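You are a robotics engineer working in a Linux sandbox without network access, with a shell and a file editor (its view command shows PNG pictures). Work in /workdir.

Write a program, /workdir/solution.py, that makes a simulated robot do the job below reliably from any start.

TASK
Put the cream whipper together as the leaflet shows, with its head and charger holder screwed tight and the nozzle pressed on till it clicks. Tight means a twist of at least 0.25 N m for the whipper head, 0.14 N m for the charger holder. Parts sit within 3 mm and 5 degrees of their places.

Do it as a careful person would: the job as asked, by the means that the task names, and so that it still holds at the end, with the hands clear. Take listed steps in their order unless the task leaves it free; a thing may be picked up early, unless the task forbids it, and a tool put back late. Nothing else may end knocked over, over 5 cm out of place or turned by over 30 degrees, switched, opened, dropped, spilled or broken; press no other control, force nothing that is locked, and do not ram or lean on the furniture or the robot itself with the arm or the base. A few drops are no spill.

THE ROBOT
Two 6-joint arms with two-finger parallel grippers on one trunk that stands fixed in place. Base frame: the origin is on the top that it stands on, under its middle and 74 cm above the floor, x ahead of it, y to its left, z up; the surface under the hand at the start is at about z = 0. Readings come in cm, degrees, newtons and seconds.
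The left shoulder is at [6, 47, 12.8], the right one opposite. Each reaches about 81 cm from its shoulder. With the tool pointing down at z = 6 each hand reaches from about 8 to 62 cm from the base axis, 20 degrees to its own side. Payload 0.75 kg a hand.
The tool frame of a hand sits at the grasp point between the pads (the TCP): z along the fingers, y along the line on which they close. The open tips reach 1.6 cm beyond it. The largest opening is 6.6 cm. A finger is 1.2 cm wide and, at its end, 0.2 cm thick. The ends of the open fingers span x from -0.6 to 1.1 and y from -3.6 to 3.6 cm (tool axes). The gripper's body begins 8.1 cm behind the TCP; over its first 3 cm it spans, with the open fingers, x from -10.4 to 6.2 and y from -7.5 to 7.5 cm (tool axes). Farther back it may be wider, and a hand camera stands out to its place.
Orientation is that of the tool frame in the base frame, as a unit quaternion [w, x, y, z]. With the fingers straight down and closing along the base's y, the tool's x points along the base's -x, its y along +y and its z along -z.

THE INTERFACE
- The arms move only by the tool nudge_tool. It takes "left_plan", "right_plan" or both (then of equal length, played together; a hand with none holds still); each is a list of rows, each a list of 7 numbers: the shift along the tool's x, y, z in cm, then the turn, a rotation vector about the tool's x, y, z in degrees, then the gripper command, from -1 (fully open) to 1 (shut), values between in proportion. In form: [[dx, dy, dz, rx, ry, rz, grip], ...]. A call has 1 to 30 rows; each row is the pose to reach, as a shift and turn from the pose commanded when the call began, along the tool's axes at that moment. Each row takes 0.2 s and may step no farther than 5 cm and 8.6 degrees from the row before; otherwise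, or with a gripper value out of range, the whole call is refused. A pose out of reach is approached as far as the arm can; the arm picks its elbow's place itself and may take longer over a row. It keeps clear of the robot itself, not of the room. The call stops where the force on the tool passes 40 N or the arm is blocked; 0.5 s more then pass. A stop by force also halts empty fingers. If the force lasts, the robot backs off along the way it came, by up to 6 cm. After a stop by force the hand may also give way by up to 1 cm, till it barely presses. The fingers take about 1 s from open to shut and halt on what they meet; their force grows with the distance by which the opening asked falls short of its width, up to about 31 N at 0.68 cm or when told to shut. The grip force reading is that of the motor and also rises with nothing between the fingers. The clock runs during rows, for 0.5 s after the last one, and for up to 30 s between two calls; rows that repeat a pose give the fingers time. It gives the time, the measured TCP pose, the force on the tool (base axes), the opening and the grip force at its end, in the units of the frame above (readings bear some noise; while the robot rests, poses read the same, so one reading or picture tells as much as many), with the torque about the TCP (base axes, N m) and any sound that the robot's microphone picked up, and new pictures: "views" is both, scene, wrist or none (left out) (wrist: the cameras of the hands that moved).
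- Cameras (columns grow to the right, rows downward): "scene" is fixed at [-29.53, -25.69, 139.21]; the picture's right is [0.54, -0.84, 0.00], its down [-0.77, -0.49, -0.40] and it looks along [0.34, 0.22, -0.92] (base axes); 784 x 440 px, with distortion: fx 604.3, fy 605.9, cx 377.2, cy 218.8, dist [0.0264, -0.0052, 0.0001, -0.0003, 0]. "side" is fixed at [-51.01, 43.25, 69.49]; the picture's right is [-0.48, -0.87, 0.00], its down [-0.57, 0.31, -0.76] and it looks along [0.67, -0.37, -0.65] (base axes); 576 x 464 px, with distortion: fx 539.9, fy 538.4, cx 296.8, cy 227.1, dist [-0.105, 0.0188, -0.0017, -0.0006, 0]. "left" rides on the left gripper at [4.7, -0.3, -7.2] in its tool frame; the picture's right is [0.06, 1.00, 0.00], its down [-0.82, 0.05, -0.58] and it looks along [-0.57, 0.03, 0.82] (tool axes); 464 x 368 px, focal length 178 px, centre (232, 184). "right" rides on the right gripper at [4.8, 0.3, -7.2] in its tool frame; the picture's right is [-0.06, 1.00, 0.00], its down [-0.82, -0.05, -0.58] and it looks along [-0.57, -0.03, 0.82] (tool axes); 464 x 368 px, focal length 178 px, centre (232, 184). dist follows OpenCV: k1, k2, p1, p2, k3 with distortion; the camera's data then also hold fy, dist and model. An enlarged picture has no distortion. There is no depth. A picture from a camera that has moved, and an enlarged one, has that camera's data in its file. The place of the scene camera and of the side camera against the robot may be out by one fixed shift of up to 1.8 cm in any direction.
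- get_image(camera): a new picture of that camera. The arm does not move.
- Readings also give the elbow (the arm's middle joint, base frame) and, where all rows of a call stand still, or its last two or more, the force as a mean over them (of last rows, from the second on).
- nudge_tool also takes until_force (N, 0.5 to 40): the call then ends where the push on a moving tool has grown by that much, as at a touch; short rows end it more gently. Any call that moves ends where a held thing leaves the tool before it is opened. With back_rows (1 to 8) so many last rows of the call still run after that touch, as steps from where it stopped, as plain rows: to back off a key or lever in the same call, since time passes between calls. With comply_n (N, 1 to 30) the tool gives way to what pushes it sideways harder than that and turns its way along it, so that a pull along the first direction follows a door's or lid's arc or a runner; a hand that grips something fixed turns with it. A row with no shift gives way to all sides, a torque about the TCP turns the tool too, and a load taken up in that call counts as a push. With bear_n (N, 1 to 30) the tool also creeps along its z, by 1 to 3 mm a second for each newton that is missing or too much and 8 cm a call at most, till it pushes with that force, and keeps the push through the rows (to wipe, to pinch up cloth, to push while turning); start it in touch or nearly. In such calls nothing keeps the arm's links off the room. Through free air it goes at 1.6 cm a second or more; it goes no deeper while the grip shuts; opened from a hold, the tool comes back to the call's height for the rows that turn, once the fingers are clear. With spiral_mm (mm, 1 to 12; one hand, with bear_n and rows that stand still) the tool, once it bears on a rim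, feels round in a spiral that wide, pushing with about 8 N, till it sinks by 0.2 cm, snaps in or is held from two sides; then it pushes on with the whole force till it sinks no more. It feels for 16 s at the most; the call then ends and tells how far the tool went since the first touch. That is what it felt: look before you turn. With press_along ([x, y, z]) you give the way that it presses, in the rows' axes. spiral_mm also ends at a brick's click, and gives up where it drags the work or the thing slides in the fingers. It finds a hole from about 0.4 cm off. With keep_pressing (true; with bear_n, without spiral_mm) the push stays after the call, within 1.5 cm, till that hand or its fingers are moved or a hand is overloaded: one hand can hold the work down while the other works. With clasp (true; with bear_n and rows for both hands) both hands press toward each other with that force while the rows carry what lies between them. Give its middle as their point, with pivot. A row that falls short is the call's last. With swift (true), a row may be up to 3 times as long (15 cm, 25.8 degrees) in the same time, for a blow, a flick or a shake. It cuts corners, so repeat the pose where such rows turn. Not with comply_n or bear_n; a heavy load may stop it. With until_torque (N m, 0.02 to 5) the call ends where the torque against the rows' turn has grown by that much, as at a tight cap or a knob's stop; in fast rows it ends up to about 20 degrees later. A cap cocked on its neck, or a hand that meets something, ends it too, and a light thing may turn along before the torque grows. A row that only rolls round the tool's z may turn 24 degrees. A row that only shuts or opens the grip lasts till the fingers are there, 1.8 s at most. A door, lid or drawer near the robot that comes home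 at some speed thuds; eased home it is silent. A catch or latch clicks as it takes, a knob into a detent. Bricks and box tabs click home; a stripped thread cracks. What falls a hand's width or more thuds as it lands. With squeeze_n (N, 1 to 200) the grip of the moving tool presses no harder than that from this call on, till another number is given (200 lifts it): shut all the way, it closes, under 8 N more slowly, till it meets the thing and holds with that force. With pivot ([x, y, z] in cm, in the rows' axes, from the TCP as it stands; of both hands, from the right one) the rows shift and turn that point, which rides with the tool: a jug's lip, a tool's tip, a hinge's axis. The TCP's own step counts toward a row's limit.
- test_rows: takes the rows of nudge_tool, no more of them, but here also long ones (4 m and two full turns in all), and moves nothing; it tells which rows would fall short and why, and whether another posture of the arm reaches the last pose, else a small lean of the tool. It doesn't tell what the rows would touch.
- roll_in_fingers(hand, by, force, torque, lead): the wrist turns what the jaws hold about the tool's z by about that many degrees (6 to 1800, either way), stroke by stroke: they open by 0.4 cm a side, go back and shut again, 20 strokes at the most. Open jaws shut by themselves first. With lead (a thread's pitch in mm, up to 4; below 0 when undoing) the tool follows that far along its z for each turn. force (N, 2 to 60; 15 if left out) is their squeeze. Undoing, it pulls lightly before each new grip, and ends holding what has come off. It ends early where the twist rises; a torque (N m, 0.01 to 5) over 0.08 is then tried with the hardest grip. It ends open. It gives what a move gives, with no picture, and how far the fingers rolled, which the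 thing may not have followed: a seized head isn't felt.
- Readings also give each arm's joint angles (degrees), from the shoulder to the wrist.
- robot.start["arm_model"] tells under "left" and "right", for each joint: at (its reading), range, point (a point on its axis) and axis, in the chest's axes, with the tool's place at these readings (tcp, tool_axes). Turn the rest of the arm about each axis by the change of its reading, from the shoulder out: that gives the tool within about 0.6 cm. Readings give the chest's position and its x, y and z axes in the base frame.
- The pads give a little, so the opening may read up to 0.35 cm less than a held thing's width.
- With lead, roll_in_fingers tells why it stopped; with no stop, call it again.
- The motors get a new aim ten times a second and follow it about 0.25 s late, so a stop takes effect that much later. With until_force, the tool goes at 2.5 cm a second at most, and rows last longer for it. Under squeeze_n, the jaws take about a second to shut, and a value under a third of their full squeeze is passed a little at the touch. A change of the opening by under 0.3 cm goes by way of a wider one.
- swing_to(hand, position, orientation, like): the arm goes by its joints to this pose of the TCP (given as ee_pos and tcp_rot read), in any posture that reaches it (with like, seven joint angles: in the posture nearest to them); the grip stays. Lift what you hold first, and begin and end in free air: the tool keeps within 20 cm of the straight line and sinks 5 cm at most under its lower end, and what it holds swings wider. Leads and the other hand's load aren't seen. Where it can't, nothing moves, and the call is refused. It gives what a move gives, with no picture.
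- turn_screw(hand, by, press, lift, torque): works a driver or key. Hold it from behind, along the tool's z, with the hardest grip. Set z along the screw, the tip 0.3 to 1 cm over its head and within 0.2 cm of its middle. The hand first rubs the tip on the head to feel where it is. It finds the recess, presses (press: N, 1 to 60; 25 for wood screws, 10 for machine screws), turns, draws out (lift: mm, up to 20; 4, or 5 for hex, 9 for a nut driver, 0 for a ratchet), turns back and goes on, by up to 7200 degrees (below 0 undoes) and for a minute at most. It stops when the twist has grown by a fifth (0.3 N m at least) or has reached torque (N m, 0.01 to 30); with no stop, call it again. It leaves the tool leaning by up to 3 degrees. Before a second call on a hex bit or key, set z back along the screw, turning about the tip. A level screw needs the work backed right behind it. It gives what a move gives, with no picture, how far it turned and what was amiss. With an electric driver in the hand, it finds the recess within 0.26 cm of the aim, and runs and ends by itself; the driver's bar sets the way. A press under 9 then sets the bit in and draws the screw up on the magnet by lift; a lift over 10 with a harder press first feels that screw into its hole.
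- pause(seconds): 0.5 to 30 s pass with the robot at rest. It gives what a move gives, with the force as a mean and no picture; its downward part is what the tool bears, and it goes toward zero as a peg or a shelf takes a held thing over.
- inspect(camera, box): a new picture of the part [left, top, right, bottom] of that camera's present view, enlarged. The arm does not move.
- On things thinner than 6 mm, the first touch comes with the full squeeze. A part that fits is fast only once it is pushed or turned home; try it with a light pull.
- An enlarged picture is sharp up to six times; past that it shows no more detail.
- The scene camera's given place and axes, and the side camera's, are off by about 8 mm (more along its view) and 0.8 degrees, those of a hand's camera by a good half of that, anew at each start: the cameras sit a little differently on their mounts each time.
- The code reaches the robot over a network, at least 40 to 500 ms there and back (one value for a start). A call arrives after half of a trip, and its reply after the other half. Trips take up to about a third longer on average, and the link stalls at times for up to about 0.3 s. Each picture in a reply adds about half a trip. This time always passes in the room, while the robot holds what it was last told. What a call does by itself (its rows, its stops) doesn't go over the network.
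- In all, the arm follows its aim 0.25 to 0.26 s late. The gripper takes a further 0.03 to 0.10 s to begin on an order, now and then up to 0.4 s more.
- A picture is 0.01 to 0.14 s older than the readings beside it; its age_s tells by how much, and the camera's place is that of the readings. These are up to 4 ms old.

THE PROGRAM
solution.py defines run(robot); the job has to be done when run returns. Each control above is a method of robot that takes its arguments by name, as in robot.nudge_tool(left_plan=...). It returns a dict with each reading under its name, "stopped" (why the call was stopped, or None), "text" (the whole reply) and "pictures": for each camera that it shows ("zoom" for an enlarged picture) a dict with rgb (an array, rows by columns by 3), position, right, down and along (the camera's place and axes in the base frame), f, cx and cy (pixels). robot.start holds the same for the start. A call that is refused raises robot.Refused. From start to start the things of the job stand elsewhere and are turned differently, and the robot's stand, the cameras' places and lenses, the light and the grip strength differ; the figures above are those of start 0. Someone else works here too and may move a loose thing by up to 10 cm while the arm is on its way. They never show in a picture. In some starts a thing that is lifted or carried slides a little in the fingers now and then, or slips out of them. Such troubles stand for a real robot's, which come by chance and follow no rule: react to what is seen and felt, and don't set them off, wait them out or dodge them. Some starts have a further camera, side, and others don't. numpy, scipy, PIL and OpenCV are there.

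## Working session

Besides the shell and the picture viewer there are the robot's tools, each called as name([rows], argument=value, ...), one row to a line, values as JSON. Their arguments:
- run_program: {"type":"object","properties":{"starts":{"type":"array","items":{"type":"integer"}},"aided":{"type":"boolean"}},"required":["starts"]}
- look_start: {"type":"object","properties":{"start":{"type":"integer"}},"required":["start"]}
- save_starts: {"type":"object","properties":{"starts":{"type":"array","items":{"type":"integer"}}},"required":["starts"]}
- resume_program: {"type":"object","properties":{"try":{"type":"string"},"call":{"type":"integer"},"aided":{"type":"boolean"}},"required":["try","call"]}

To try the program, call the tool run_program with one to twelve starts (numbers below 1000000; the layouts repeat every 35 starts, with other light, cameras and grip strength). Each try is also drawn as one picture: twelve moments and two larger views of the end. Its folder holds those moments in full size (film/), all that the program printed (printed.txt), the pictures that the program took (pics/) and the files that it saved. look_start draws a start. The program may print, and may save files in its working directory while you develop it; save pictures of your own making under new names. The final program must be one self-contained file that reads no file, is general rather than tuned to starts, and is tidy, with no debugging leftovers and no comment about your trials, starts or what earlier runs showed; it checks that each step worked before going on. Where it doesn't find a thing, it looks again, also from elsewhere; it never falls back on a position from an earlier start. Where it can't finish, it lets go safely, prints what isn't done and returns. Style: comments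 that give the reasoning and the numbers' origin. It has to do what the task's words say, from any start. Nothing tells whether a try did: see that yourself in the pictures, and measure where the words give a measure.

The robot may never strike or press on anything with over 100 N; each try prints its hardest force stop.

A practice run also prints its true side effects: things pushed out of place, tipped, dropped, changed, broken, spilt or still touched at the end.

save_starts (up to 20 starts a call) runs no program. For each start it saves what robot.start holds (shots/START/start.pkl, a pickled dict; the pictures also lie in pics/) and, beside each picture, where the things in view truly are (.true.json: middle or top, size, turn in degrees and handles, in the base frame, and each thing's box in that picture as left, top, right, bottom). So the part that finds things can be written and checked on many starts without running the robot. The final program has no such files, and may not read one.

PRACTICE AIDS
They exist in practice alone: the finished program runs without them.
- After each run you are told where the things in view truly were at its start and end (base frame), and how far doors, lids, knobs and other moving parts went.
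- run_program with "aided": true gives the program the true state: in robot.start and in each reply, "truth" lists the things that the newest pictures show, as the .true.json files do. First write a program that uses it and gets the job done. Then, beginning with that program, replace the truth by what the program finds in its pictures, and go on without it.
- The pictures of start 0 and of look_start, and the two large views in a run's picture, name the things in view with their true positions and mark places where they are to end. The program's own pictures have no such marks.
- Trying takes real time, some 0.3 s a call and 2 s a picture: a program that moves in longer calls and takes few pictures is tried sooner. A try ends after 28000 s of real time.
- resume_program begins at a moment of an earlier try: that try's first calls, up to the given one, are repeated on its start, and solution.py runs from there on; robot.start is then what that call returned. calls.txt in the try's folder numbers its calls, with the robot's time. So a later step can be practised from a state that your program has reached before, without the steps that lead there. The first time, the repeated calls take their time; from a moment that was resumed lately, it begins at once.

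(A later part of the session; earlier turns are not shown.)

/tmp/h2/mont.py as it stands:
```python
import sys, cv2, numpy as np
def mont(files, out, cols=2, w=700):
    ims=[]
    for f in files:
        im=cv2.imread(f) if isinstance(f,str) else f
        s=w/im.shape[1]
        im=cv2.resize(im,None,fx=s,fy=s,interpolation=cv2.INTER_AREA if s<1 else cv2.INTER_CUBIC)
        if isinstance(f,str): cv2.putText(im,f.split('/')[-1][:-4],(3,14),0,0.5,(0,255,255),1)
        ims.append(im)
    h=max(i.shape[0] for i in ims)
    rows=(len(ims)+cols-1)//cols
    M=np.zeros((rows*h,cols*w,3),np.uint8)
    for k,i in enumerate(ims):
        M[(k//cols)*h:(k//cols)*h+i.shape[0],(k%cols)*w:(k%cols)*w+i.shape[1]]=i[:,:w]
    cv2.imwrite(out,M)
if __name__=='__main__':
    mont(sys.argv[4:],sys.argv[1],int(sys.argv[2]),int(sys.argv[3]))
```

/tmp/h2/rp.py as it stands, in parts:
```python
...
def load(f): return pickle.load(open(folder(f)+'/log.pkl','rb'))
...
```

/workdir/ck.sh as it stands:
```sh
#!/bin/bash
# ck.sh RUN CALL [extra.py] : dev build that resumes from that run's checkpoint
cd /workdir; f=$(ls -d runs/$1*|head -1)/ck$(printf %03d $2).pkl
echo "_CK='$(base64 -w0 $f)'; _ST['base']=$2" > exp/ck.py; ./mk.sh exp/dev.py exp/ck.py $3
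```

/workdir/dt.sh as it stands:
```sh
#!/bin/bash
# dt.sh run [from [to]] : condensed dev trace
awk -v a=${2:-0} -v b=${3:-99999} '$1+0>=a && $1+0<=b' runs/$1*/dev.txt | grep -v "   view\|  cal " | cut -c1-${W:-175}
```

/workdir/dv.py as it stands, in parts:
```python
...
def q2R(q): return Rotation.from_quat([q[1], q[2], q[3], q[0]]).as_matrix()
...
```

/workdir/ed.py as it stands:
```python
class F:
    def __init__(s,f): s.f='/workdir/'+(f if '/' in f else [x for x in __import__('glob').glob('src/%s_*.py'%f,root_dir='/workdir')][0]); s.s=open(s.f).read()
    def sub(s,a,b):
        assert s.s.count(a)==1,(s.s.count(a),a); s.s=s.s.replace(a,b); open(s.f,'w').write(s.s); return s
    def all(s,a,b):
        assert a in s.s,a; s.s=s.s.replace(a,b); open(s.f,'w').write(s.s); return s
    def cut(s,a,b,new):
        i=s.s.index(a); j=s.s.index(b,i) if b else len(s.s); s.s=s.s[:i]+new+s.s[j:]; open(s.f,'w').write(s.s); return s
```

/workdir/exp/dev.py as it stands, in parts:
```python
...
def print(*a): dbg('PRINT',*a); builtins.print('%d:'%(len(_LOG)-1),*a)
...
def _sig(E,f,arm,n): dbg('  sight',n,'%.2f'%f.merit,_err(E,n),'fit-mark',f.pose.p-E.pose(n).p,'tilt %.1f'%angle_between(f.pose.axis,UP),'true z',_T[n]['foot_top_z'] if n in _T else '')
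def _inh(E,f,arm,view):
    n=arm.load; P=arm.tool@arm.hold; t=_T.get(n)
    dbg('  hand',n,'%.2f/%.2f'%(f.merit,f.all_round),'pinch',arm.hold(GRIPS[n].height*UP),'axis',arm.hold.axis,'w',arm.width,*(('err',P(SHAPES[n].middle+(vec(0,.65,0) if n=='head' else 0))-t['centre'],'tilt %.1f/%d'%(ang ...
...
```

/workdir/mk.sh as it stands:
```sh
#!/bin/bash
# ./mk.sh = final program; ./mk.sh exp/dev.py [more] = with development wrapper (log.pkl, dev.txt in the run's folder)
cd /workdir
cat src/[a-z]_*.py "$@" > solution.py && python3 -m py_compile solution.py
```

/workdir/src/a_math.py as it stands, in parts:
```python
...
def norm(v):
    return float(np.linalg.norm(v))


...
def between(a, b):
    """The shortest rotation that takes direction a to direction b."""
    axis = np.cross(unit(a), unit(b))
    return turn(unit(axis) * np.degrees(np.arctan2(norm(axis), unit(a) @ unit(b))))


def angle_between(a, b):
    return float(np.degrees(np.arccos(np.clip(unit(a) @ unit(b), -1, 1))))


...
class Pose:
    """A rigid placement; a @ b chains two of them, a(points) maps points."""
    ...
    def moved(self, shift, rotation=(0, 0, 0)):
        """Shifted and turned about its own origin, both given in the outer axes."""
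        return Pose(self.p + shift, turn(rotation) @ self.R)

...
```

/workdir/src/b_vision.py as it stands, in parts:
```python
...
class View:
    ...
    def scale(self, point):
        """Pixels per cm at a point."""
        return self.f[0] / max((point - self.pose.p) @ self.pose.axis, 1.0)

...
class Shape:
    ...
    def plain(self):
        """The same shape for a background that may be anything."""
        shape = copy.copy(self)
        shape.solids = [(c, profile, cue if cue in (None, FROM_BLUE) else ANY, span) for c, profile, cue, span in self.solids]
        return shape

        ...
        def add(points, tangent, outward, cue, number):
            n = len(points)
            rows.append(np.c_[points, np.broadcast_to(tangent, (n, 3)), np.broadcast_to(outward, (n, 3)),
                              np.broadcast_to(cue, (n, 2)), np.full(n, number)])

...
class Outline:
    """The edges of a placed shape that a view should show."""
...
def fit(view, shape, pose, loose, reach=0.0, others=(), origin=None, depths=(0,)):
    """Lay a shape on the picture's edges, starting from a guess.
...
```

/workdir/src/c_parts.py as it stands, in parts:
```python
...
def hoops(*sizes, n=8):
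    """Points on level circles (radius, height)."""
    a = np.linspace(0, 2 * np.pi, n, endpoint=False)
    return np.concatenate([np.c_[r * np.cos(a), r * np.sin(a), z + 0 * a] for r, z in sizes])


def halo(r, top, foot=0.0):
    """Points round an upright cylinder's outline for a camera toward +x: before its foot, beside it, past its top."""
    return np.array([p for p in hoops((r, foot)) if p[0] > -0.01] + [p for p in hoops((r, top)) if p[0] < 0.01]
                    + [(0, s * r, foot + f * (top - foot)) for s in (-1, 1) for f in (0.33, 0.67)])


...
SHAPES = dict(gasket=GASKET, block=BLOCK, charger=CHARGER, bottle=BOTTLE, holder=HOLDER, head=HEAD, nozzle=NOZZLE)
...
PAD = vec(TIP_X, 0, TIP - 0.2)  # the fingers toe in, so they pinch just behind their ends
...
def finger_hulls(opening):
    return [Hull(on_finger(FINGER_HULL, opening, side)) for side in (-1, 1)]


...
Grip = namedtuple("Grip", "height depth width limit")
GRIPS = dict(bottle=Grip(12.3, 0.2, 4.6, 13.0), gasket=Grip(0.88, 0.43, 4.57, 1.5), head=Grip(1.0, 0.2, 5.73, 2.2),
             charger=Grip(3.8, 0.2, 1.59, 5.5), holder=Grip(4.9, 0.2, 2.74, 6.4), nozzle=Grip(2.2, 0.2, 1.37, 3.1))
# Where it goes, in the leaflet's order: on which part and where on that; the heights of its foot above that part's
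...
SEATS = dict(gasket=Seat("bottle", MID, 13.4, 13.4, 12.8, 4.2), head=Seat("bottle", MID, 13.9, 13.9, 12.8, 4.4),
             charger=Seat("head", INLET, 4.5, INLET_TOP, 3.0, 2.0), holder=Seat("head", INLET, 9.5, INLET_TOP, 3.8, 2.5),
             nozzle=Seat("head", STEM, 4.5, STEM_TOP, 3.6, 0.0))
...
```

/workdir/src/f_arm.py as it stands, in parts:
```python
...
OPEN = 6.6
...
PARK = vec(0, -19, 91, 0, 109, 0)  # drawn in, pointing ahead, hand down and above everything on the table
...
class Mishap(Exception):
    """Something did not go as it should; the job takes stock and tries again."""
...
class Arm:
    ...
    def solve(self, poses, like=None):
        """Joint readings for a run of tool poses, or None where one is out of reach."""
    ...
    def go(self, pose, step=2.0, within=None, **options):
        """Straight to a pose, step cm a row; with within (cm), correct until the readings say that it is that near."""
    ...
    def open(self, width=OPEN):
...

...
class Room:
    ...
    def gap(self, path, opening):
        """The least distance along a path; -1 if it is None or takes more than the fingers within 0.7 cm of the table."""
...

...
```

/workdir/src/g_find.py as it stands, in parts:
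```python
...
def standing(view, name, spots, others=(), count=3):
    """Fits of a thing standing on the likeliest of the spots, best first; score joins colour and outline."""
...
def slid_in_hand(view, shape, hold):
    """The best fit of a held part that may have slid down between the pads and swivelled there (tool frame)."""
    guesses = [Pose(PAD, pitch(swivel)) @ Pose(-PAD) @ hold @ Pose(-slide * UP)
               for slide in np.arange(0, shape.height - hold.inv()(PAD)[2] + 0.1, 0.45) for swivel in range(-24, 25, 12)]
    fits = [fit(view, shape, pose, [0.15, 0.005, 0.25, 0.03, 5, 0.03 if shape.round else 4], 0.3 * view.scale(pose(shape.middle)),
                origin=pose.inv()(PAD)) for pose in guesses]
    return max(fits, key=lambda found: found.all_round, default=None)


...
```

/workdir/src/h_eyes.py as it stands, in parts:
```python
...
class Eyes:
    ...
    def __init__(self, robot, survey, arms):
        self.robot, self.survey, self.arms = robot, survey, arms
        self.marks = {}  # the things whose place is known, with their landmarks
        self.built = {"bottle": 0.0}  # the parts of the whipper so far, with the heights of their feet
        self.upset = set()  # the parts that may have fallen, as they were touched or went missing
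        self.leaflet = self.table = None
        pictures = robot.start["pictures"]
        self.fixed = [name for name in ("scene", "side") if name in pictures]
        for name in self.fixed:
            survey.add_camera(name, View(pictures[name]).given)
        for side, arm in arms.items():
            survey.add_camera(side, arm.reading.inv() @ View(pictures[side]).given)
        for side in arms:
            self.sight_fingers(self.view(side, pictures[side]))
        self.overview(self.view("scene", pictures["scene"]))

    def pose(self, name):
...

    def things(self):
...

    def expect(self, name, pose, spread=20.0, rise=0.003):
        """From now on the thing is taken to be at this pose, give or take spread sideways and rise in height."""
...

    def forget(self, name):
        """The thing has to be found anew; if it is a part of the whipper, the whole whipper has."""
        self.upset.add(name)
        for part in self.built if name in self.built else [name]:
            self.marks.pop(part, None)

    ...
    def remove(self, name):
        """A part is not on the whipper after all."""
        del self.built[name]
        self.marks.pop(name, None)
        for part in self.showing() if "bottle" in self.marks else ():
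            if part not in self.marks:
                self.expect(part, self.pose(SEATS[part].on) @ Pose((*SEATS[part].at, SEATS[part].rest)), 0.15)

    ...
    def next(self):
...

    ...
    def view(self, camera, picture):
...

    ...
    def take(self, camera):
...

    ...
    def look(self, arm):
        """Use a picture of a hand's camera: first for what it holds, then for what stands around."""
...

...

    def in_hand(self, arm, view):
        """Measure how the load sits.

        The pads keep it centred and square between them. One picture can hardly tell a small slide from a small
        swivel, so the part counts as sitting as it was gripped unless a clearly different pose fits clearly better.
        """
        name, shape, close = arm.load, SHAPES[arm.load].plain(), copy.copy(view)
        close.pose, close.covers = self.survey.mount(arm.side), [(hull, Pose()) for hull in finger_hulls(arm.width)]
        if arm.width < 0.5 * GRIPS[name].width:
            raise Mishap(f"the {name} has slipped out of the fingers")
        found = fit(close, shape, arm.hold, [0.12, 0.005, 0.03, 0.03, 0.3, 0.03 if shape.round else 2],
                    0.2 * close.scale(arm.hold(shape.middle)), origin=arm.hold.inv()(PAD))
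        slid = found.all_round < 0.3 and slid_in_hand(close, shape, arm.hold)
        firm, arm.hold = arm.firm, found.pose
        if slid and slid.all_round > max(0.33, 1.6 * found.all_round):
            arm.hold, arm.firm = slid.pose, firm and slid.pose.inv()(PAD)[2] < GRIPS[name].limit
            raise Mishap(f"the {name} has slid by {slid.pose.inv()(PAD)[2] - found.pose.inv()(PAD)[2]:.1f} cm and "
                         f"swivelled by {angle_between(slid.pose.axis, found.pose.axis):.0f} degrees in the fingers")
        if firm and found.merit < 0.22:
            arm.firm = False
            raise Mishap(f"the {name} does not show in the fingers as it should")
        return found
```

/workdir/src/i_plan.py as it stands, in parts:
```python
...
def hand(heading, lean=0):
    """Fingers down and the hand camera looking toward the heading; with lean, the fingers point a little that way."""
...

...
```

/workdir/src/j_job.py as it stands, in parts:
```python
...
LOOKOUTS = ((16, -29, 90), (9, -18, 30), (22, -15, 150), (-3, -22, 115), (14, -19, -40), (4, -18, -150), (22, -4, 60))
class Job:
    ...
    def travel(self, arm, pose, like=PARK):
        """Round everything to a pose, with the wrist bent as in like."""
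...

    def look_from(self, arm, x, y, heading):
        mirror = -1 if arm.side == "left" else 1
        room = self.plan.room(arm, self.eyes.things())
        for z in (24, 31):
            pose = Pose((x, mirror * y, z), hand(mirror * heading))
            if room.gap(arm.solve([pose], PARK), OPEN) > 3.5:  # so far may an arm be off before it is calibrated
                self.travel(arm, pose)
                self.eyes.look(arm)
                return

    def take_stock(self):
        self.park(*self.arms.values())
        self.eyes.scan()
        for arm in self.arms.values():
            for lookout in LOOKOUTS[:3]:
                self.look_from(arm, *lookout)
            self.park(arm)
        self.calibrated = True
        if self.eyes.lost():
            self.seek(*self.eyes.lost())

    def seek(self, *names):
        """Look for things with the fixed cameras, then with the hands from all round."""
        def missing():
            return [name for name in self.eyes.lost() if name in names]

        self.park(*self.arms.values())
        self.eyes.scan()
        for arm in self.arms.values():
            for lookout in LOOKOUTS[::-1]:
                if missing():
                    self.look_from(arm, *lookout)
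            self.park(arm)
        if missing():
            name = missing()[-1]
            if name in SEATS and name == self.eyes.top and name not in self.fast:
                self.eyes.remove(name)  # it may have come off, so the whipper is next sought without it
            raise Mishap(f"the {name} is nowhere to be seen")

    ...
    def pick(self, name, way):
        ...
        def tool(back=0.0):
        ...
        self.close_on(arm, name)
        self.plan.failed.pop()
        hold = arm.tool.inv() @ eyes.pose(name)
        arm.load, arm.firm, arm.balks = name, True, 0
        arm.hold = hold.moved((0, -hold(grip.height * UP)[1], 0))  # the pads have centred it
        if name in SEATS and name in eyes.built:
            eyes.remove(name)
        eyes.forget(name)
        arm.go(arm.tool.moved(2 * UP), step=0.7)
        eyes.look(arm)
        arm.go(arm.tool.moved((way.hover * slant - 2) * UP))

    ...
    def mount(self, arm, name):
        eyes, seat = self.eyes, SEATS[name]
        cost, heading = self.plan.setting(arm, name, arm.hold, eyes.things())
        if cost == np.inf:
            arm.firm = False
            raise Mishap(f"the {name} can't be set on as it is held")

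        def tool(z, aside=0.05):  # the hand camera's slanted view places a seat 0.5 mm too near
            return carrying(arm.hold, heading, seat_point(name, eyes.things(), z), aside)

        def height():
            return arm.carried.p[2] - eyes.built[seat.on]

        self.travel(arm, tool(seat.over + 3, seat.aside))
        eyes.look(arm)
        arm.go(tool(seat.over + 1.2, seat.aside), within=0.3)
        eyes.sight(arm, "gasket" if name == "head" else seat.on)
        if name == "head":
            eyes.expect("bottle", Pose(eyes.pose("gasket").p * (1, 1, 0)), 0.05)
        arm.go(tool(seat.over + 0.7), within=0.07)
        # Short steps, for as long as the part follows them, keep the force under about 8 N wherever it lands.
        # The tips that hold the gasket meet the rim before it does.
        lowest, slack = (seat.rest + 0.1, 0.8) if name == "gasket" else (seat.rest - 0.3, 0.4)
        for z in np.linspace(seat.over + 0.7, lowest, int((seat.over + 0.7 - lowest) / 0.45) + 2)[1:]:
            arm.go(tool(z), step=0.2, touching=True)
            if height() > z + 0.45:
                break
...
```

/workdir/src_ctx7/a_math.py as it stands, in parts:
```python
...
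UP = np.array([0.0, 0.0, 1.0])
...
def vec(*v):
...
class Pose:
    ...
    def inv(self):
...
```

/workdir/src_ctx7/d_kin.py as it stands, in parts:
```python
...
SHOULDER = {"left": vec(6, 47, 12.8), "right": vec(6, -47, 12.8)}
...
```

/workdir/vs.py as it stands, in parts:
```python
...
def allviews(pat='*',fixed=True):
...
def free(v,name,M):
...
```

```bash
cd /workdir && python3 - <<'EOF'
from ed import F
F('c').sub('colour=("dark", hoops((0.7, 13.4), (1.6, 13.4)), halo(3.7, 13.4, 2)))','colour=("steel", hoops((1.3, 13.4), (2, 2.5), (2, 6), (1.8, 9.5), n=6), halo(3.8, 13.4, 2)))')
b=F('b')
b.sub('others=(), origin=None, depths=(0,)):','others=(), origin=None, depths=(0,), axes=np.eye(3)):')
b.sub('then turns in degrees about the origin, in the outer axes).','then turns in degrees about the origin, along the axes).')
b.sub('''    loose = np.asarray(loose, float)
''','''    prior = block_diag(axes, axes) @ np.diag(np.asarray(loose, float) ** -2) @ block_diag(axes, axes).T
''')
b.sub('np.diag(loose[:3] ** -2.0) * 10','prior[:3, :3] * 10')
b.sub('+ np.diag(loose ** -2), J.T @ (w * gaps) - moved / loose ** 2)','+ prior, J.T @ (w * gaps) - prior @ moved)')
EOF
cat > t48.py <<'EOF'
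from vs import *
# in-hand schemes: error (across the axis in the tool's x-z plane at the foot; along the axis) for later looks, with a made-up slide
def close(v,s):
    a=s['arms'][s['name']]; c=copy.copy(v); c.pose=Pose(*a['tool']).inv()@v.pose; c.covers=[(h,Pose()) for h in finger_hulls(a['width'])]; return c
out={}; last=None
for f,i,s,v,M,T in allviews(fixed=False):
    a=s['arms'].get(s['name'])
    if not a or not a['load']:
        if a: last=None
        continue
    n=a['load']; sh=SHAPES[n].plain(); c=close(v,s)
    if n not in T or n=='bottle' or (f,n) in (('026_start12','charger'),): continue
    true=Pose(*a['tool']).inv()(s['true'][n]['centre'])-Pose(*a['hold']).R@(vec(0,.65,0) if n=='head' else vec(0,0,0))
    if not last or last[0]!=(f,n): last=((f,n),Pose(*a['hold']),true); continue
    H=last[1]; A=between(-UP,H.axis)
    for k,loose in enumerate(([.12,.005,.03,.03,.3],[.03,.005,.15,.03,.3],[.02,.005,.25,.03,.3],[.03,.005,.15,.03,1.5],[.05,.005,.1,.03,.7])):
        for slide in (0,.35):
            G=H@Pose(slide*UP)
            g=fit(c,sh,G,loose+[.03 if sh.round else 2],.2*c.scale(G(sh.middle)),origin=G.inv()(PAD),axes=A)
            d=A.T@(g.pose.p-H.p); out.setdefault((n,k,slide),[]).append((d[0],d[2],g.all_round))
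for k in sorted(out):
    A=np.array(out[k]); print(k,len(A),'x %.2f rms %.2f max %.2f | z %.2f rms %.2f | ar %.2f'%(np.median(A[:,0]),np.sqrt((A[:,0]**2).mean()),np.percentile(abs(A[:,0]),90),np.median(A[:,1]),np.sqrt((A[:,1]**2).mean()),np.median(A[:,2])))
EOF
python3 t48.py
```

```text
('charger', 0, 0) 22 x 0.02 rms 0.04 max 0.07 | z -0.01 rms 0.04 | ar 0.61
('charger', 0, 0.35) 22 x 0.16 rms 0.17 max 0.22 | z -0.28 rms 0.28 | ar 0.48
('charger', 1, 0) 22 x 0.02 rms 0.03 max 0.06 | z -0.01 rms 0.08 | ar 0.62
('charger', 1, 0.35) 22 x 0.02 rms 0.04 max 0.07 | z -0.03 rms 0.08 | ar 0.63
('charger', 2, 0) 22 x 0.01 rms 0.03 max 0.04 | z -0.00 rms 0.07 | ar 0.61
('charger', 2, 0.35) 22 x 0.01 rms 0.02 max 0.04 | z -0.01 rms 0.07 | ar 0.62
('charger', 3, 0) 22 x 0.03 rms 0.05 max 0.05 | z 0.00 rms 0.08 | ar 0.63
('charger', 3, 0.35) 22 x 0.03 rms 0.03 max 0.04 | z -0.02 rms 0.10 | ar 0.63
('charger', 4, 0) 22 x 0.02 rms 0.05 max 0.06 | z -0.02 rms 0.09 | ar 0.63
('charger', 4, 0.35) 22 x 0.04 rms 0.05 max 0.07 | z -0.09 rms 0.13 | ar 0.64
('gasket', 0, 0) 31 x -0.03 rms 0.04 max 0.07 | z 0.05 rms 0.05 | ar 0.60
('gasket', 0, 0.35) 31 x 0.06 rms 0.10 max 0.19 | z -0.24 rms 0.24 | ar 0.48
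('gasket', 1, 0) 31 x -0.03 rms 0.04 max 0.06 | z 0.08 rms 0.14 | ar 0.61
('gasket', 1, 0.35) 31 x -0.02 rms 0.04 max 0.05 | z 0.07 rms 0.13 | ar 0.60
('gasket', 2, 0) 31 x -0.03 rms 0.03 max 0.04 | z 0.07 rms 0.13 | ar 0.59
('gasket', 2, 0.35) 31 x -0.02 rms 0.03 max 0.04 | z 0.07 rms 0.13 | ar 0.60
('gasket', 3, 0) 31 x -0.08 rms 0.08 max 0.10 | z 0.13 rms 0.19 | ar 0.63
('gasket', 3, 0.35) 31 x -0.06 rms 0.06 max 0.08 | z 0.09 rms 0.16 | ar 0.61
('gasket', 4, 0) 31 x -0.06 rms 0.06 max 0.09 | z 0.11 rms 0.15 | ar 0.63
('gasket', 4, 0.35) 31 x -0.04 rms 0.04 max 0.06 | z 0.07 rms 0.12 | ar 0.61
('head', 0, 0) 31 x -0.01 rms 0.08 max 0.20 | z 0.01 rms 0.05 | ar 0.44
('head', 0, 0.35) 31 x 0.02 rms 0.04 max 0.08 | z -0.22 rms 0.24 | ar 0.25
('head', 1, 0) 31 x -0.01 rms 0.03 max 0.03 | z 0.01 rms 0.10 | ar 0.43
('head', 1, 0.35) 31 x -0.01 rms 0.01 max 0.02 | z -0.01 rms 0.12 | ar 0.44
('head', 2, 0) 31 x -0.01 rms 0.02 max 0.02 | z 0.00 rms 0.10 | ar 0.43
('head', 2, 0.35) 31 x -0.01 rms 0.01 max 0.02 | z -0.01 rms 0.12 | ar 0.43
('head', 3, 0) 31 x -0.02 rms 0.03 max 0.04 | z 0.00 rms 0.10 | ar 0.46
('head', 3, 0.35) 31 x -0.02 rms 0.03 max 0.04 | z -0.01 rms 0.12 | ar 0.46
('head', 4, 0) 31 x -0.02 rms 0.05 max 0.06 | z 0.01 rms 0.08 | ar 0.44
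('head', 4, 0.35) 31 x -0.02 rms 0.02 max 0.04 | z -0.02 rms 0.12 | ar 0.45
('holder', 0, 0) 20 x -0.02 rms 0.02 max 0.03 | z -0.01 rms 0.02 | ar 0.61
('holder', 0, 0.35) 20 x 0.04 rms 0.08 max 0.13 | z -0.23 rms 0.24 | ar 0.44
('holder', 1, 0) 20 x -0.02 rms 0.02 max 0.03 | z -0.01 rms 0.03 | ar 0.61
('holder', 1, 0.35) 20 x -0.01 rms 0.02 max 0.03 | z -0.03 rms 0.04 | ar 0.61
('holder', 2, 0) 20 x -0.02 rms 0.02 max 0.03 | z -0.00 rms 0.02 | ar 0.61
('holder', 2, 0.35) 20 x -0.02 rms 0.02 max 0.03 | z -0.01 rms 0.03 | ar 0.61
('holder', 3, 0) 20 x -0.03 rms 0.03 max 0.05 | z -0.03 rms 0.05 | ar 0.63
('holder', 3, 0.35) 20 x -0.03 rms 0.03 max 0.04 | z -0.05 rms 0.06 | ar 0.63
('holder', 4, 0) 20 x -0.03 rms 0.03 max 0.04 | z -0.04 rms 0.06 | ar 0.63
('holder', 4, 0.35) 20 x -0.02 rms 0.02 max 0.04 | z -0.07 rms 0.09 | ar 0.64
('nozzle', 0, 0) 35 x -0.04 rms 0.14 max 0.20 | z -0.01 rms 0.03 | ar 0.34
('nozzle', 0, 0.35) 35 x 0.22 rms 0.24 max 0.35 | z -0.33 rms 0.32 | ar 0.26
('nozzle', 1, 0) 35 x 0.01 rms 0.03 max 0.05 | z -0.02 rms 0.18 | ar 0.34
('nozzle', 1, 0.35) 35 x 0.01 rms 0.03 max 0.05 | z -0.16 rms 0.20 | ar 0.33
('nozzle', 2, 0) 35 x 0.00 rms 0.03 max 0.04 | z -0.02 rms 0.18 | ar 0.34
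('nozzle', 2, 0.35) 35 x 0.00 rms 0.02 max 0.03 | z -0.15 rms 0.21 | ar 0.33
('nozzle', 3, 0) 35 x 0.01 rms 0.09 max 0.14 | z -0.02 rms 0.15 | ar 0.45
('nozzle', 3, 0.35) 35 x 0.02 rms 0.08 max 0.15 | z -0.10 rms 0.19 | ar 0.36
('nozzle', 4, 0) 35 x 0.01 rms 0.06 max 0.12 | z -0.02 rms 0.14 | ar 0.35
('nozzle', 4, 0.35) 35 x 0.05 rms 0.08 max 0.13 | z -0.19 rms 0.21 | ar 0.33
```

```bash
cd /workdir && python3 - <<'EOF'
from ed import F
h=F('h')
h.cut('    def in_hand(self',None,'''    def in_hand(self, arm, view, fresh=False):
        """Measure how the load sits; fresh: it has just been gripped and still stands on the table.

        One picture can't tell a shift across the fingers from a slide along them. But a part that still stands has not
        slid, and later it can only slide. The pads keep it centred and square between them all along.
        """
        name, shape, hold, close = arm.load, SHAPES[arm.load].plain(), arm.hold, copy.copy(view)
        close.pose, close.covers = self.survey.mount(arm.side), [(hull, Pose()) for hull in finger_hulls(arm.width)]
        if arm.width < 0.5 * GRIPS[name].width:
            raise Mishap(f"the {name} has slipped out of the fingers")
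        loose = [0.12, 0.005, 0.03, 0.03, 0.3] if fresh else [0.02, 0.005, 0.25, 0.03, 0.6]
        found = fit(close, shape, hold, loose + [0.03 if shape.round else 2], 0.2 * close.scale(hold(shape.middle)),
                    origin=hold.inv()(PAD), axes=between(-UP, hold.axis))
        slid = not fresh and found.all_round < 0.3 and slid_in_hand(close, shape, hold)
        if slid and slid.all_round > max(0.33, 1.6 * found.all_round):
            print(f"the {name} has slid by {slid.pose.inv()(PAD)[2] - hold.inv()(PAD)[2]:.1f} cm and swivelled by "
                  f"{angle_between(slid.pose.axis, hold.axis):.0f} degrees in the fingers")
            found = slid
        arm.hold = found.pose
        if arm.firm and found.merit < 0.22 and not fresh:
            arm.firm = False
            raise Mishap(f"the {name} does not show in the fingers as it should")
        return found
''')
h.sub('''        self.upset = set()  # the parts that may have fallen, as they were touched or went missing
''','''        self.upset = {}  # the parts that may have fallen, as they were touched or went missing, with their last places
''')
h.sub('''        self.upset.add(name)
        for part in self.built if name in self.built else [name]:
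            self.marks.pop(part, None)''','''        for part in self.marks.keys() & (self.built if name in self.built else [name]):
            self.upset[part] = self.pose(part).p
            del self.marks[part]''')
h.sub('''        del self.built[name]
        self.marks.pop(name, None)
''','''        del self.built[name]
        self.forget(name)
''')
F('g').sub('[0.15, 0.005, 0.25, 0.03, 5, 0.03 if shape.round else 4], 0.3 * view.scale(pose(shape.middle)),\n                origin=pose.inv()(PAD))','[0.1, 0.005, 0.25, 0.03, 5, 0.03 if shape.round else 4], 0.3 * view.scale(pose(shape.middle)),\n                origin=pose.inv()(PAD), axes=between(-UP, pose.axis))')
j=F('j')
j.sub('''        arm.go(arm.tool.moved(2 * UP), step=0.7)
        eyes.look(arm)
''','''        eyes.in_hand(arm, eyes.take(arm.side), fresh=True)
        arm.go(arm.tool.moved(2 * UP), step=0.7)
        eyes.look(arm)
        if arm.hold.inv()(PAD)[2] > grip.limit:
            arm.firm = False
            raise Mishap(f"the {name} hangs too low in the fingers to be carried")
''')
j.sub('''        eyes, seat = self.eyes, SEATS[name]
        cost, heading''','''        eyes, seat, planned = self.eyes, SEATS[name], arm.hold
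        cost, heading''')
j.sub('''        if name == "head":
            eyes.expect("bottle"''','''        if angle_between(arm.hold.axis, planned.axis) > 5:
            raise Mishap(f"the {name} has to be set on another way")
        if name == "head":
            eyes.expect("bottle"''')
j.cut('    def look_from(self','    def take_stock(','''    def lookouts(self, arm):
        """Level hand poses over the table, with their headings."""
        mirror = -1 if arm.side == "left" else 1
        return [Pose((x, mirror * y, 0), hand(mirror * heading)) for x, y, heading in LOOKOUTS]

    def look_from(self, arm, lookout):
        room = self.plan.room(arm, self.eyes.things())
        for pose in (lookout.moved(24 * UP), lookout.moved(31 * UP)):
            if room.gap(arm.solve([pose], PARK), OPEN) > 3.5:  # so far may an arm be off before it is calibrated
                self.travel(arm, pose)
                self.eyes.look(arm)
                return

''')
j.sub('''            for lookout in LOOKOUTS[:3]:
                self.look_from(arm, *lookout)''','''            for lookout in self.lookouts(arm)[:3]:
                self.look_from(arm, lookout)''')
j.sub('''        for arm in self.arms.values():
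            for lookout in LOOKOUTS[::-1]:
                if missing():
                    self.look_from(arm, *lookout)
''','''        last = next((self.eyes.upset[name] for name in missing() if name in self.eyes.upset), np.zeros(3))
        for arm in sorted(self.arms.values(), key=lambda arm: norm(last - SHOULDER[arm.side])):
            for lookout in sorted(self.lookouts(arm), key=lambda pose: norm(pose((-10, 0, 0)) - last)):
                if missing():
                    self.look_from(arm, lookout)
''')
j.sub('"""Look for things with the fixed cameras, then with the hands from all round."""','"""Look for things with the fixed cameras, then with the hands from all round, beginning where they were last."""')
c=F('c')
c.sub('gasket=Grip(0.88, 0.43, 4.57, 1.5)','gasket=Grip(0.88, 0.43, 4.57, 1.05)').sub('1.59, 5.5)','1.59, 5.4)').sub('1.37, 3.1)','1.37, 3.0)')
F('exp/dev.py').sub('def _inh(E,f,arm,view):','def _inh(E,f,arm,view,*x):')
EOF
cat > t49.py <<'EOF'
from vs import *
R=[]
for k,(f,i,s,v,M,T) in enumerate(allviews('02[78]*',False)):
    if k%2!=int(sys.argv[1]) or i<12: continue
    B=s['built']; top=[n for n in B if n in('bottle','gasket','head')][-1]; held=[a['load'] for a in s['arms'].values()]
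    for n in SEATS:
        if n not in M or n in B and n!=top or n in held: continue
        fam=B if n in B else [n]; rest={o:p for o,p in M.items() if o not in fam}
        o=Outline(v,SHAPES[n],M[n],[(SHAPES[x],p) for x,p in M.items() if x!=n]); vis=len(o)/o.total
        if vis<.7: continue
        spots,oth=free(v,n,rest); fits=standing(v,n,spots+B.get(n,0)*UP,oth)
        R.append((n+'^'*(n in B),f,i,v.name,norm(v.pose.p-M[n].p),max([x.score for x in fits if norm(x.pose.p-M[n].p)<1.5],default=0),max([x.score for x in fits if norm(x.pose.p-M[n].p)>=1.5],default=0),len(B)))
pickle.dump(R,open('/tmp/r%s.pkl'%sys.argv[1],'wb'))
EOF
(python3 t49.py 0 2>/tmp/a.txt & python3 t49.py 1 2>/tmp/b.txt; wait); tail -3 /tmp/a.txt; python3 - <<'EOF'
import pickle,numpy as np
np.set_printoptions(precision=2,suppress=True)
SURE = dict(gasket=0.3, block=0.38, charger=0.24, bottle=0.2, holder=0.34, head=0.17, nozzle=0.22)
R=sum([pickle.load(open('/tmp/r%d.pkl'%i,'rb')) for i in (0,1)],[])
for n in sorted({r[0] for r in R}):
  for cam in ('fixed','hand'):
    A=np.array([r[4:] for r in R if r[0]==n and (r[3] in('left','right'))==(cam=='hand')])
    if len(A): print(n,cam,len(A),'found %.2f'%(A[:,1]>SURE[n.strip('^')]).mean(),np.percentile(A[:,1],[5,25,50,75]),'false',np.sort(A[:,2])[-3:])
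EOF
```

```text
charger fixed 14 found 1.00 [0.56 0.6  0.68 0.85] false [0. 0. 0.]
charger hand 113 found 1.00 [0.33 0.59 0.7  0.75] false [0.11 0.11 0.16]
gasket fixed 4 found 1.00 [0.69 0.83 0.9  0.92] false [0. 0. 0.]
gasket hand 44 found 0.95 [0.38 0.73 0.84 0.9 ] false [0. 0. 0.]
gasket^ hand 22 found 0.95 [0.37 0.46 0.54 0.59] false [0.   0.   0.02]
head fixed 21 found 1.00 [0.52 0.53 0.56 0.57] false [0.12 0.12 0.15]
head hand 94 found 0.93 [0.11 0.32 0.39 0.52] false [0.09 0.1  0.1 ]
head^ hand 95 found 0.78 [0.   0.24 0.33 0.41] false [0.09 0.09 0.1 ]
holder fixed 14 found 1.00 [0.64 0.68 0.79 0.87] false [0.23 0.23 0.24]
holder hand 117 found 0.98 [0.45 0.62 0.73 0.78] false [0.33 0.34 0.42]
nozzle fixed 21 found 0.81 [0.2  0.41 0.55 0.56] false [0.12 0.13 0.17]
nozzle hand 157 found 0.83 [0.   0.28 0.35 0.43] false [0.16 0.17 0.17]
```

```bash
cd /workdir && cat > t50.py <<'EOF'
from rp import *
import dv
from dv import Pose,q2R,vec
f,name,side,a,b=sys.argv[1],sys.argv[2],sys.argv[3],int(sys.argv[4]),int(sys.argv[5])
L=load(f); last=None
for i in range(a,min(b,len(L))):
    n,k,r=L[i]
    if 'time' not in r: continue
    t=[t for t in r.get('truth',[]) if t['name'].endswith(name)]
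    w=r[side+'_gripper_width']; ff=r[side+'_finger_force']
    T=Pose(r[side+'_ee_pos'],q2R(r[side+'_tcp_rot']))
    c=T.inv()(t[0]['centre']).round(2) if t else None
    print(i,n[:5],'%.0f'%r['time'],[x[0] for x in k if x.endswith('plan')],len(k.get('left_plan',k.get('right_plan',[]))),w,ff,c,t[0]['tilt'] if t else '')
EOF
python3 t50.py 028_start18 gasket right 50 100 | awk 'NR<14 || NR>26'; python3 t50.py 028_start18 gasket right 245 258; W=150 ./dt.sh 028_start18 273 | grep "TRUE\|hand"
```

```text
50 nudge 130 ['r'] 1 6.61 0.2 [ 0.3  -0.26  1.44] 0
51 nudge 131 ['r'] 1 6.61 0.1 [ 0.16 -0.28  1.3 ] 0
52 nudge 132 ['r'] 1 6.61 0.1 [ 0.11 -0.31  1.38] 0
53 nudge 133 ['r'] 1 6.61 0.1 [ 0.16 -0.32  1.41] 0
54 nudge 134 ['r'] 2 4.61 28.3 [ 0.22 -0.2   1.4 ] 0
55 nudge 136 ['r'] 3 4.61 28.1 [ 0.25 -0.23  1.44] 0
57 nudge 138 ['r'] 7 4.61 27.7 [ 0.3  -0.37  1.41] 0
58 nudge 145 ['r'] 26 4.61 27.9 [ 0.56 -0.33  1.31] 0
60 nudge 147 ['r'] 1 4.61 28.0 [ 0.55 -0.28  1.37] 0
62 nudge 149 ['l'] 1 4.61 28.2 [ 0.52 -0.26  1.35] 0
63 pause 151 [] 0 4.61 28.1 [ 0.51 -0.26  1.35] 0
64 nudge 158 ['r'] 30 4.53 26.3 [ 0.4  -0.27  1.46] 1
65 nudge 163 ['r'] 23 4.53 26.6 [ 0.47 -0.11  1.47] 1
94 nudge 254 ['r'] 17 4.53 26.6 [ 0.49 -0.34  1.46] 1
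96 nudge 262 ['r'] 30 4.53 26.3 [0.61 0.38 1.39] 0
97 nudge 263 ['r'] 2 4.53 26.2 [0.62 0.45 1.3 ] 0
99 nudge 268 ['r'] 30 0.0 15.7 [ 0.55  0.35 23.41] 0
245 nudge 690 ['r'] 2 4.55 27.9 [ 0.65 -0.04  1.3 ] 0
246 nudge 691 ['r'] 3 4.55 27.7 [0.64 0.02 1.34] 1
248 nudge 694 ['r'] 7 4.55 27.6 [0.71 0.04 1.27] 1
249 nudge 700 ['r'] 24 4.53 27.2 [ 0.72 -0.36  1.66] 1
251 nudge 702 ['r'] 2 4.53 28.0 [ 0.73 -0.32  1.62] 1
253 nudge 705 ['r'] 3 4.53 28.2 [ 0.7  -0.35  1.67] 1
254 nudge 706 ['r'] 1 4.53 27.6 [ 0.73 -0.28  1.6 ] 1
255 nudge 707 ['r'] 1 4.53 27.4 [ 0.74 -0.31  1.62] 1
256 nudge 708 ['r'] 1 4.53 28.1 [ 0.71 -0.33  1.65] 2
257 nudge 709 ['r'] 2 4.53 27.7 [ 0.63 -0.36  1.6 ] 1
290  766   hand head 0.49/0.48 pinch [ 0.33 -0.01  1.38] axis [-0.01 -0.   -1.  ] w 5.71 err [0.26 0.01 0.01] tilt 0.4/0
292  776   TRUE head in left moved [ 0.4   0.25 -0.2 ] tilt 0
294  779   hand head 0.42/0.40 pinch [ 0.33 -0.01  1.35] axis [ 0. -0. -1.] w 5.71 err [ 0.19 -0.09 -0.11] tilt 0.4/0
296  781   hand head 0.43/0.42 pinch [ 0.33 -0.02  1.33] axis [ 0. -0. -1.] w 5.71 err [ 0.19  0.   -0.07] tilt 0.1/0
449 1046   hand charger 0.54/0.59 pinch [0.16 0.01 1.43] axis [ 0.01 -0.   -1.  ] w 1.6 err [ 0.22 -0.01 -0.02] tilt 0.1/1
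451 1055   TRUE charger in right moved [-0.3   0.16 -0.05] tilt 1
452 1055   hand charger 0.48/0.49 pinch [0.17 0.02 1.43] axis [ 0.01 -0.   -1.  ] w 1.6 err [ 0.12  0.06 -0.08] tilt 0.5/1
454 1057   hand charger 0.52/0.57 pinch [0.16 0.02 1.44] axis [ 0.01 -0.   -1.  ] w 1.6 err [ 0.13  0.12 -0.06] tilt 0.5/0
481 1092   hand holder 0.58/0.56 pinch [0.34 0.01 1.51] axis [ 0.  0. -1.] w 2.79 err [ 0.22 -0.05 -0.03] tilt 0.2/0
485 1103   hand holder 0.47/0.45 pinch [0.38 0.01 1.49] axis [ 0.01  0.   -1.  ] w 2.79 err [ 0.19  0.03 -0.1 ] tilt 0.7/0
488 1106   hand holder 0.45/0.46 pinch [0.4  0.02 1.48] axis [ 0.01  0.   -1.  ] w 2.79 err [ 0.1   0.01 -0.07] tilt 0.5/0
562 1244   TRUE holder at [10.4 -4.7 18.8] moved [ 0.   0.  -0.5] tilt 0
649 1395   hand nozzle 0.36/0.33 pinch [ 0.42 -0.01  1.35] axis [ 0. -0. -1.] w 1.37 err [ 0.38 -0.03 -0.03] tilt 0.1/0
651 1405   TRUE nozzle in left moved [ 0.23  0.13 -0.1 ] tilt 1
653 1406   hand nozzle 0.39/0.18 pinch [ 0.45 -0.02  1.34] axis [-0. -0. -1.] w 1.38 err [ 0.34 -0.06 -0.13] tilt 0.5/0
677 1450   hand nozzle 0.32/0.30 pinch [0.23 0.01 1.38] axis [ 0.01  0.   -1.  ] w 1.41 err [ 0.32  0.05 -0.04] tilt 0.7/1
678 1452   TRUE nozzle in right moved [0.18 0.05 0.17] tilt 1
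679 1460   TRUE nozzle in right moved [ 0.03 -0.23  0.12] tilt 1
695 1503   TRUE nozzle in right moved [ 0.18 -0.07 -0.15] tilt 1
696 1503   hand nozzle 0.31/0.28 pinch [0.57 0.02 1.4 ] axis [ 0.01  0.   -1.  ] w 1.38 err [ 0.11 -0.04  0.07] tilt 1.5/1
700 1508   hand nozzle 0.32/0.24 pinch [0.57 0.03 1.41] axis [ 0.01  0.   -1.  ] w 1.38 err [ 0.21 -0.03 -0.01] tilt 0.1/1
701 1511   TRUE gasket at [11.6 -4.5 13.4] moved [-0.3 -0.4  0. ] tilt 0
```

```bash
cd /workdir && ./mk.sh exp/dev.py
```

```text
(no output)
```

run_program(starts=[3,4,7,9,13,14], aided=true)

```text
start 3: the program ran to its end; ended at 1030 s after 562 calls; force stops 0; side effects: none; picture: runs/029_start3/film.png
truly, at the start (base frame, cm): whipper bottle middle [10.3, -1.8, 6.7], turned -49.0 degrees; whipper gasket middle [8.4, 11.9, 0.6], turned 21.0 degrees; gas charger middle [-0.2, 14.6, 3.3], turned -25.0 degrees; whipper head middle [17.0, -13.0, 2.2], turned -11.0 degrees; charger holder middle [27.5, -17.5, 3.6], turned 114.0 degrees; whipper nozzle middle [4.2, -14.7, 2.2], turned 99.0 degrees; leaflet middle [43.7, -5.7, 13.3], turned -88.0 degrees; charger block middle [19.0, 20.0, 1.6], turned -84.0 degrees; espresso cup middle [51.0, 31.0, 2.8], turned -90.0 degrees
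truly, at the end (base frame, cm): whipper bottle middle [16.2, -2.4, 6.7], turned -35.0 degrees; whipper gasket middle [16.3, -2.4, 13.4], turned 6.0 degrees; gas charger middle [15.6, -1.2, 18.1], turned -100.0 degrees; whipper head middle [15.7, -2.7, 14.1], turned 118.0 degrees; charger holder middle [15.6, -1.2, 18.7], turned 42.0 degrees; whipper nozzle middle [17.0, -4.0, 17.1], turned 118.0 degrees
48: the right arm builds the whipper at [16. -2.]
554: the nozzle leans by 0.3 degrees
562: the whipper is together
cpu 63 calls 563 time 1030

start 4: the program ran to its end; ended at 1185 s after 579 calls; force stops 0; side effects: none; picture: runs/029_start4/film.png
truly, at the start (base frame, cm): whipper bottle middle [19.4, 0.8, 6.7], turned 87.0 degrees; whipper gasket middle [11.2, -10.8, 0.6], turned 159.0 degrees; gas charger middle [14.0, 7.8, 3.3], turned 143.0 degrees; whipper head middle [2.4, 15.1, 2.2], turned -118.0 degrees; charger holder middle [18.5, 31.1, 3.6], turned -49.0 degrees; whipper nozzle middle [20.9, 12.8, 2.2], turned 57.0 degrees
truly, at the end (base frame, cm): whipper bottle middle [22.1, 2.7, 6.7], turned 88.0 degrees; whipper gasket middle [22.1, 2.7, 13.4], turned -157.0 degrees; whipper head middle [22.3, 2.1, 14.1], turned -166.0 degrees; charger holder middle [20.8, 2.4, 18.7], turned -129.0 degrees; whipper nozzle middle [23.8, 3.1, 17.1], turned 10.0 degrees
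46: the left arm builds the whipper at [22.  2.]
78: the gasket sits askew by 7 degrees
100: the head has moved by 8.7 cm
100: the head has to be taken another way
492: the head does not show where it should
499: the bottle is not where it was
522: the head does not show where it should
529: the bottle is not where it was
571: the nozzle leans by 2.0 degrees
579: the whipper is together
cpu 90 calls 580 time 1185

start 7: the program ran to its end; ended at 874 s after 461 calls; force stops 0; side effects: none; picture: runs/029_start7/film.png
truly, at the start (base frame, cm): whipper bottle middle [7.5, 10.6, 6.7], turned 117.0 degrees; whipper gasket middle [13.6, -18.2, 0.6], turned -114.0 degrees; gas charger middle [4.7, -20.1, 3.3], turned -105.0 degrees; whipper head middle [13.3, -1.3, 2.2], turned -66.0 degrees; charger holder middle [22.0, 19.9, 3.6], turned -66.0 degrees; whipper nozzle middle [6.7, 28.2, 2.2], turned -31.0 degrees
truly, at the end (base frame, cm): whipper bottle middle [19.9, 8.8, 6.7], turned 132.0 degrees; whipper gasket middle [20.0, 8.8, 13.4], turned -117.0 degrees; gas charger middle [21.2, 8.6, 18.1], turned 44.0 degrees; whipper head middle [20.0, 9.4, 14.1], turned -9.0 degrees; charger holder middle [21.2, 8.6, 18.7], turned -163.0 degrees; whipper nozzle middle [18.2, 9.1, 17.1], turned -120.0 degrees
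5: the charger has moved by 1.9 cm
5: the holder has moved by 1.2 cm
44: the left arm builds the whipper at [20.  8.]
54: the gasket has moved by 10.2 cm
54: the gasket has to be taken another way
453: the nozzle leans by 1.7 degrees
461: the whipper is together
cpu 73 calls 462 time 874

start 9: the program ran to its end; ended at 948 s after 497 calls; force stops 0; side effects: none; picture: runs/029_start9/film.png
truly, at the start (base frame, cm): whipper bottle middle [10.6, -11.9, 6.7], turned -111.0 degrees; whipper gasket middle [19.7, -0.5, 0.6], turned -106.0 degrees; gas charger middle [24.1, 6.1, 3.3], turned 128.0 degrees; whipper head middle [8.2, 20.7, 2.2], turned -77.0 degrees; charger holder middle [20.4, 17.5, 3.6], turned -70.0 degrees; whipper nozzle middle [-1.6, 11.5, 2.2], turned -71.0 degrees; charger block middle [1.0, -20.0, 1.6], turned 96.0 degrees
truly, at the end (base frame, cm): whipper bottle middle [14.1, 8.2, 6.7], turned -120.0 degrees; whipper gasket middle [14.1, 8.3, 13.4], turned -96.0 degrees; gas charger middle [12.7, 8.4, 18.1], turned 21.0 degrees; whipper head middle [14.0, 7.6, 14.1], turned 174.0 degrees; charger holder middle [12.8, 8.4, 18.7], turned -145.0 degrees; whipper nozzle middle [15.9, 8.0, 17.1], turned 153.0 degrees
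35: the right arm stopped (stopped in row 4 (right hand): the held thing left the tool; the commanded pose is now the measured one)
67: the left arm builds the whipper at [14.  8.]
111: the head has moved by 7.0 cm
111: the head has to be taken another way
447: the nozzle does not show in the fingers as it should
489: the nozzle leans by 3.3 degrees
497: the whipper is together
cpu 107 calls 498 time 948

start 13: the program ran to its end; ended at 1523 s after 707 calls; force stops 2, the hardest at 40 N; side effects: whipper nozzle is still touched; picture: runs/029_start13/film.png
truly, at the start (base frame, cm): whipper bottle middle [1.9, -16.3, 6.7], turned -83.0 degrees; whipper gasket middle [18.0, -15.2, 0.6], turned -39.0 degrees; gas charger middle [23.1, -28.6, 3.3], turned -3.0 degrees; whipper head middle [14.8, 20.6, 2.2], turned -73.0 degrees; charger holder middle [4.4, -9.3, 3.6], turned -56.0 degrees; whipper nozzle middle [13.5, -7.6, 2.2], turned -97.0 degrees
truly, at the end (base frame, cm): whipper bottle middle [21.1, -12.3, 3.0], turned 20.0 degrees; whipper gasket middle [22.9, -18.7, 3.0], turned 21.0 degrees; gas charger middle [24.3, -23.3, 1.4], turned 14.0 degrees; whipper head middle [23.8, -19.2, 2.9], turned -171.0 degrees; charger holder middle [24.4, -23.8, 1.5], turned 17.0 degrees; whipper nozzle middle [21.5, -8.7, 16.4], turned 80.0 degrees; charger block middle [1.0, -30.0, 1.6], turned 96.0 degrees; leaflet middle [-18.8, -5.0, 13.3], turned 83.0 degrees
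44: the right arm builds the whipper at [20. -2.]
470: the head does not show where it should
475: the bottle is not where it was
502: the head does not show where it should
507: the bottle is not where it was
536: the head does not show where it should
541: the bottle is not where it was
566: the head does not show where it should
571: the bottle is not where it was
597: the head does not show where it should
602: the bottle is not where it was
628: the head does not show where it should
633: the bottle is not where it was
661: the head does not show where it should
666: the bottle is not where it was
692: the head does not show where it should
694: the right arm stopped (stopped in row 14 (right hand): the force on the tool passed its limit at 40 N (the readings are from after the stop); the commanded pose is now the measured one)
697: the right arm stopped (stopped in row 12 (right hand): the force on the tool passed its limit at 40 N (the readings are from after the stop); the commanded pose is now the measured one)
701: the nozzle does not show in the fingers as it should
703: the right arm stopped (stopped in row 9 (left hand): the held thing left the tool; the commanded pose is now the measured one)
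707: the bottle is not where it was
707: not done: nozzle home
cpu 131 calls 708 time 1523

start 14: the program ran to its end; ended at 926 s after 504 calls; force stops 0; side effects: none; picture: runs/029_start14/film.png
truly, at the start (base frame, cm): whipper bottle middle [20.0, -9.0, 6.7], turned -129.0 degrees; whipper gasket middle [2.4, -22.5, 0.6], turned -89.0 degrees; gas charger middle [5.2, -14.4, 3.3], turned 87.0 degrees; whipper head middle [15.2, -22.6, 2.2], turned -140.0 degrees; charger holder middle [10.8, -4.1, 3.6], turned 52.0 degrees; whipper nozzle middle [10.9, 16.8, 2.2], turned 100.0 degrees
truly, at the end (base frame, cm): whipper bottle middle [20.2, -10.0, 6.7], turned -129.0 degrees; whipper gasket middle [20.2, -10.0, 13.4], turned -96.0 degrees; gas charger middle [18.9, -9.7, 18.1], turned 65.0 degrees; whipper head middle [20.1, -10.6, 14.1], turned 169.0 degrees; charger holder middle [18.9, -9.7, 18.7], turned 12.0 degrees; whipper nozzle middle [21.9, -10.3, 17.1], turned -32.0 degrees
18: the right arm builds the whipper at [20. -9.]
50: the gasket sits askew by 7 degrees
474: the nozzle has slid by 0.7 cm and swivelled by 5 degrees in the fingers
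496: the nozzle leans by 0.1 degrees
504: the whipper is together
cpu 76 calls 505 time 926
```

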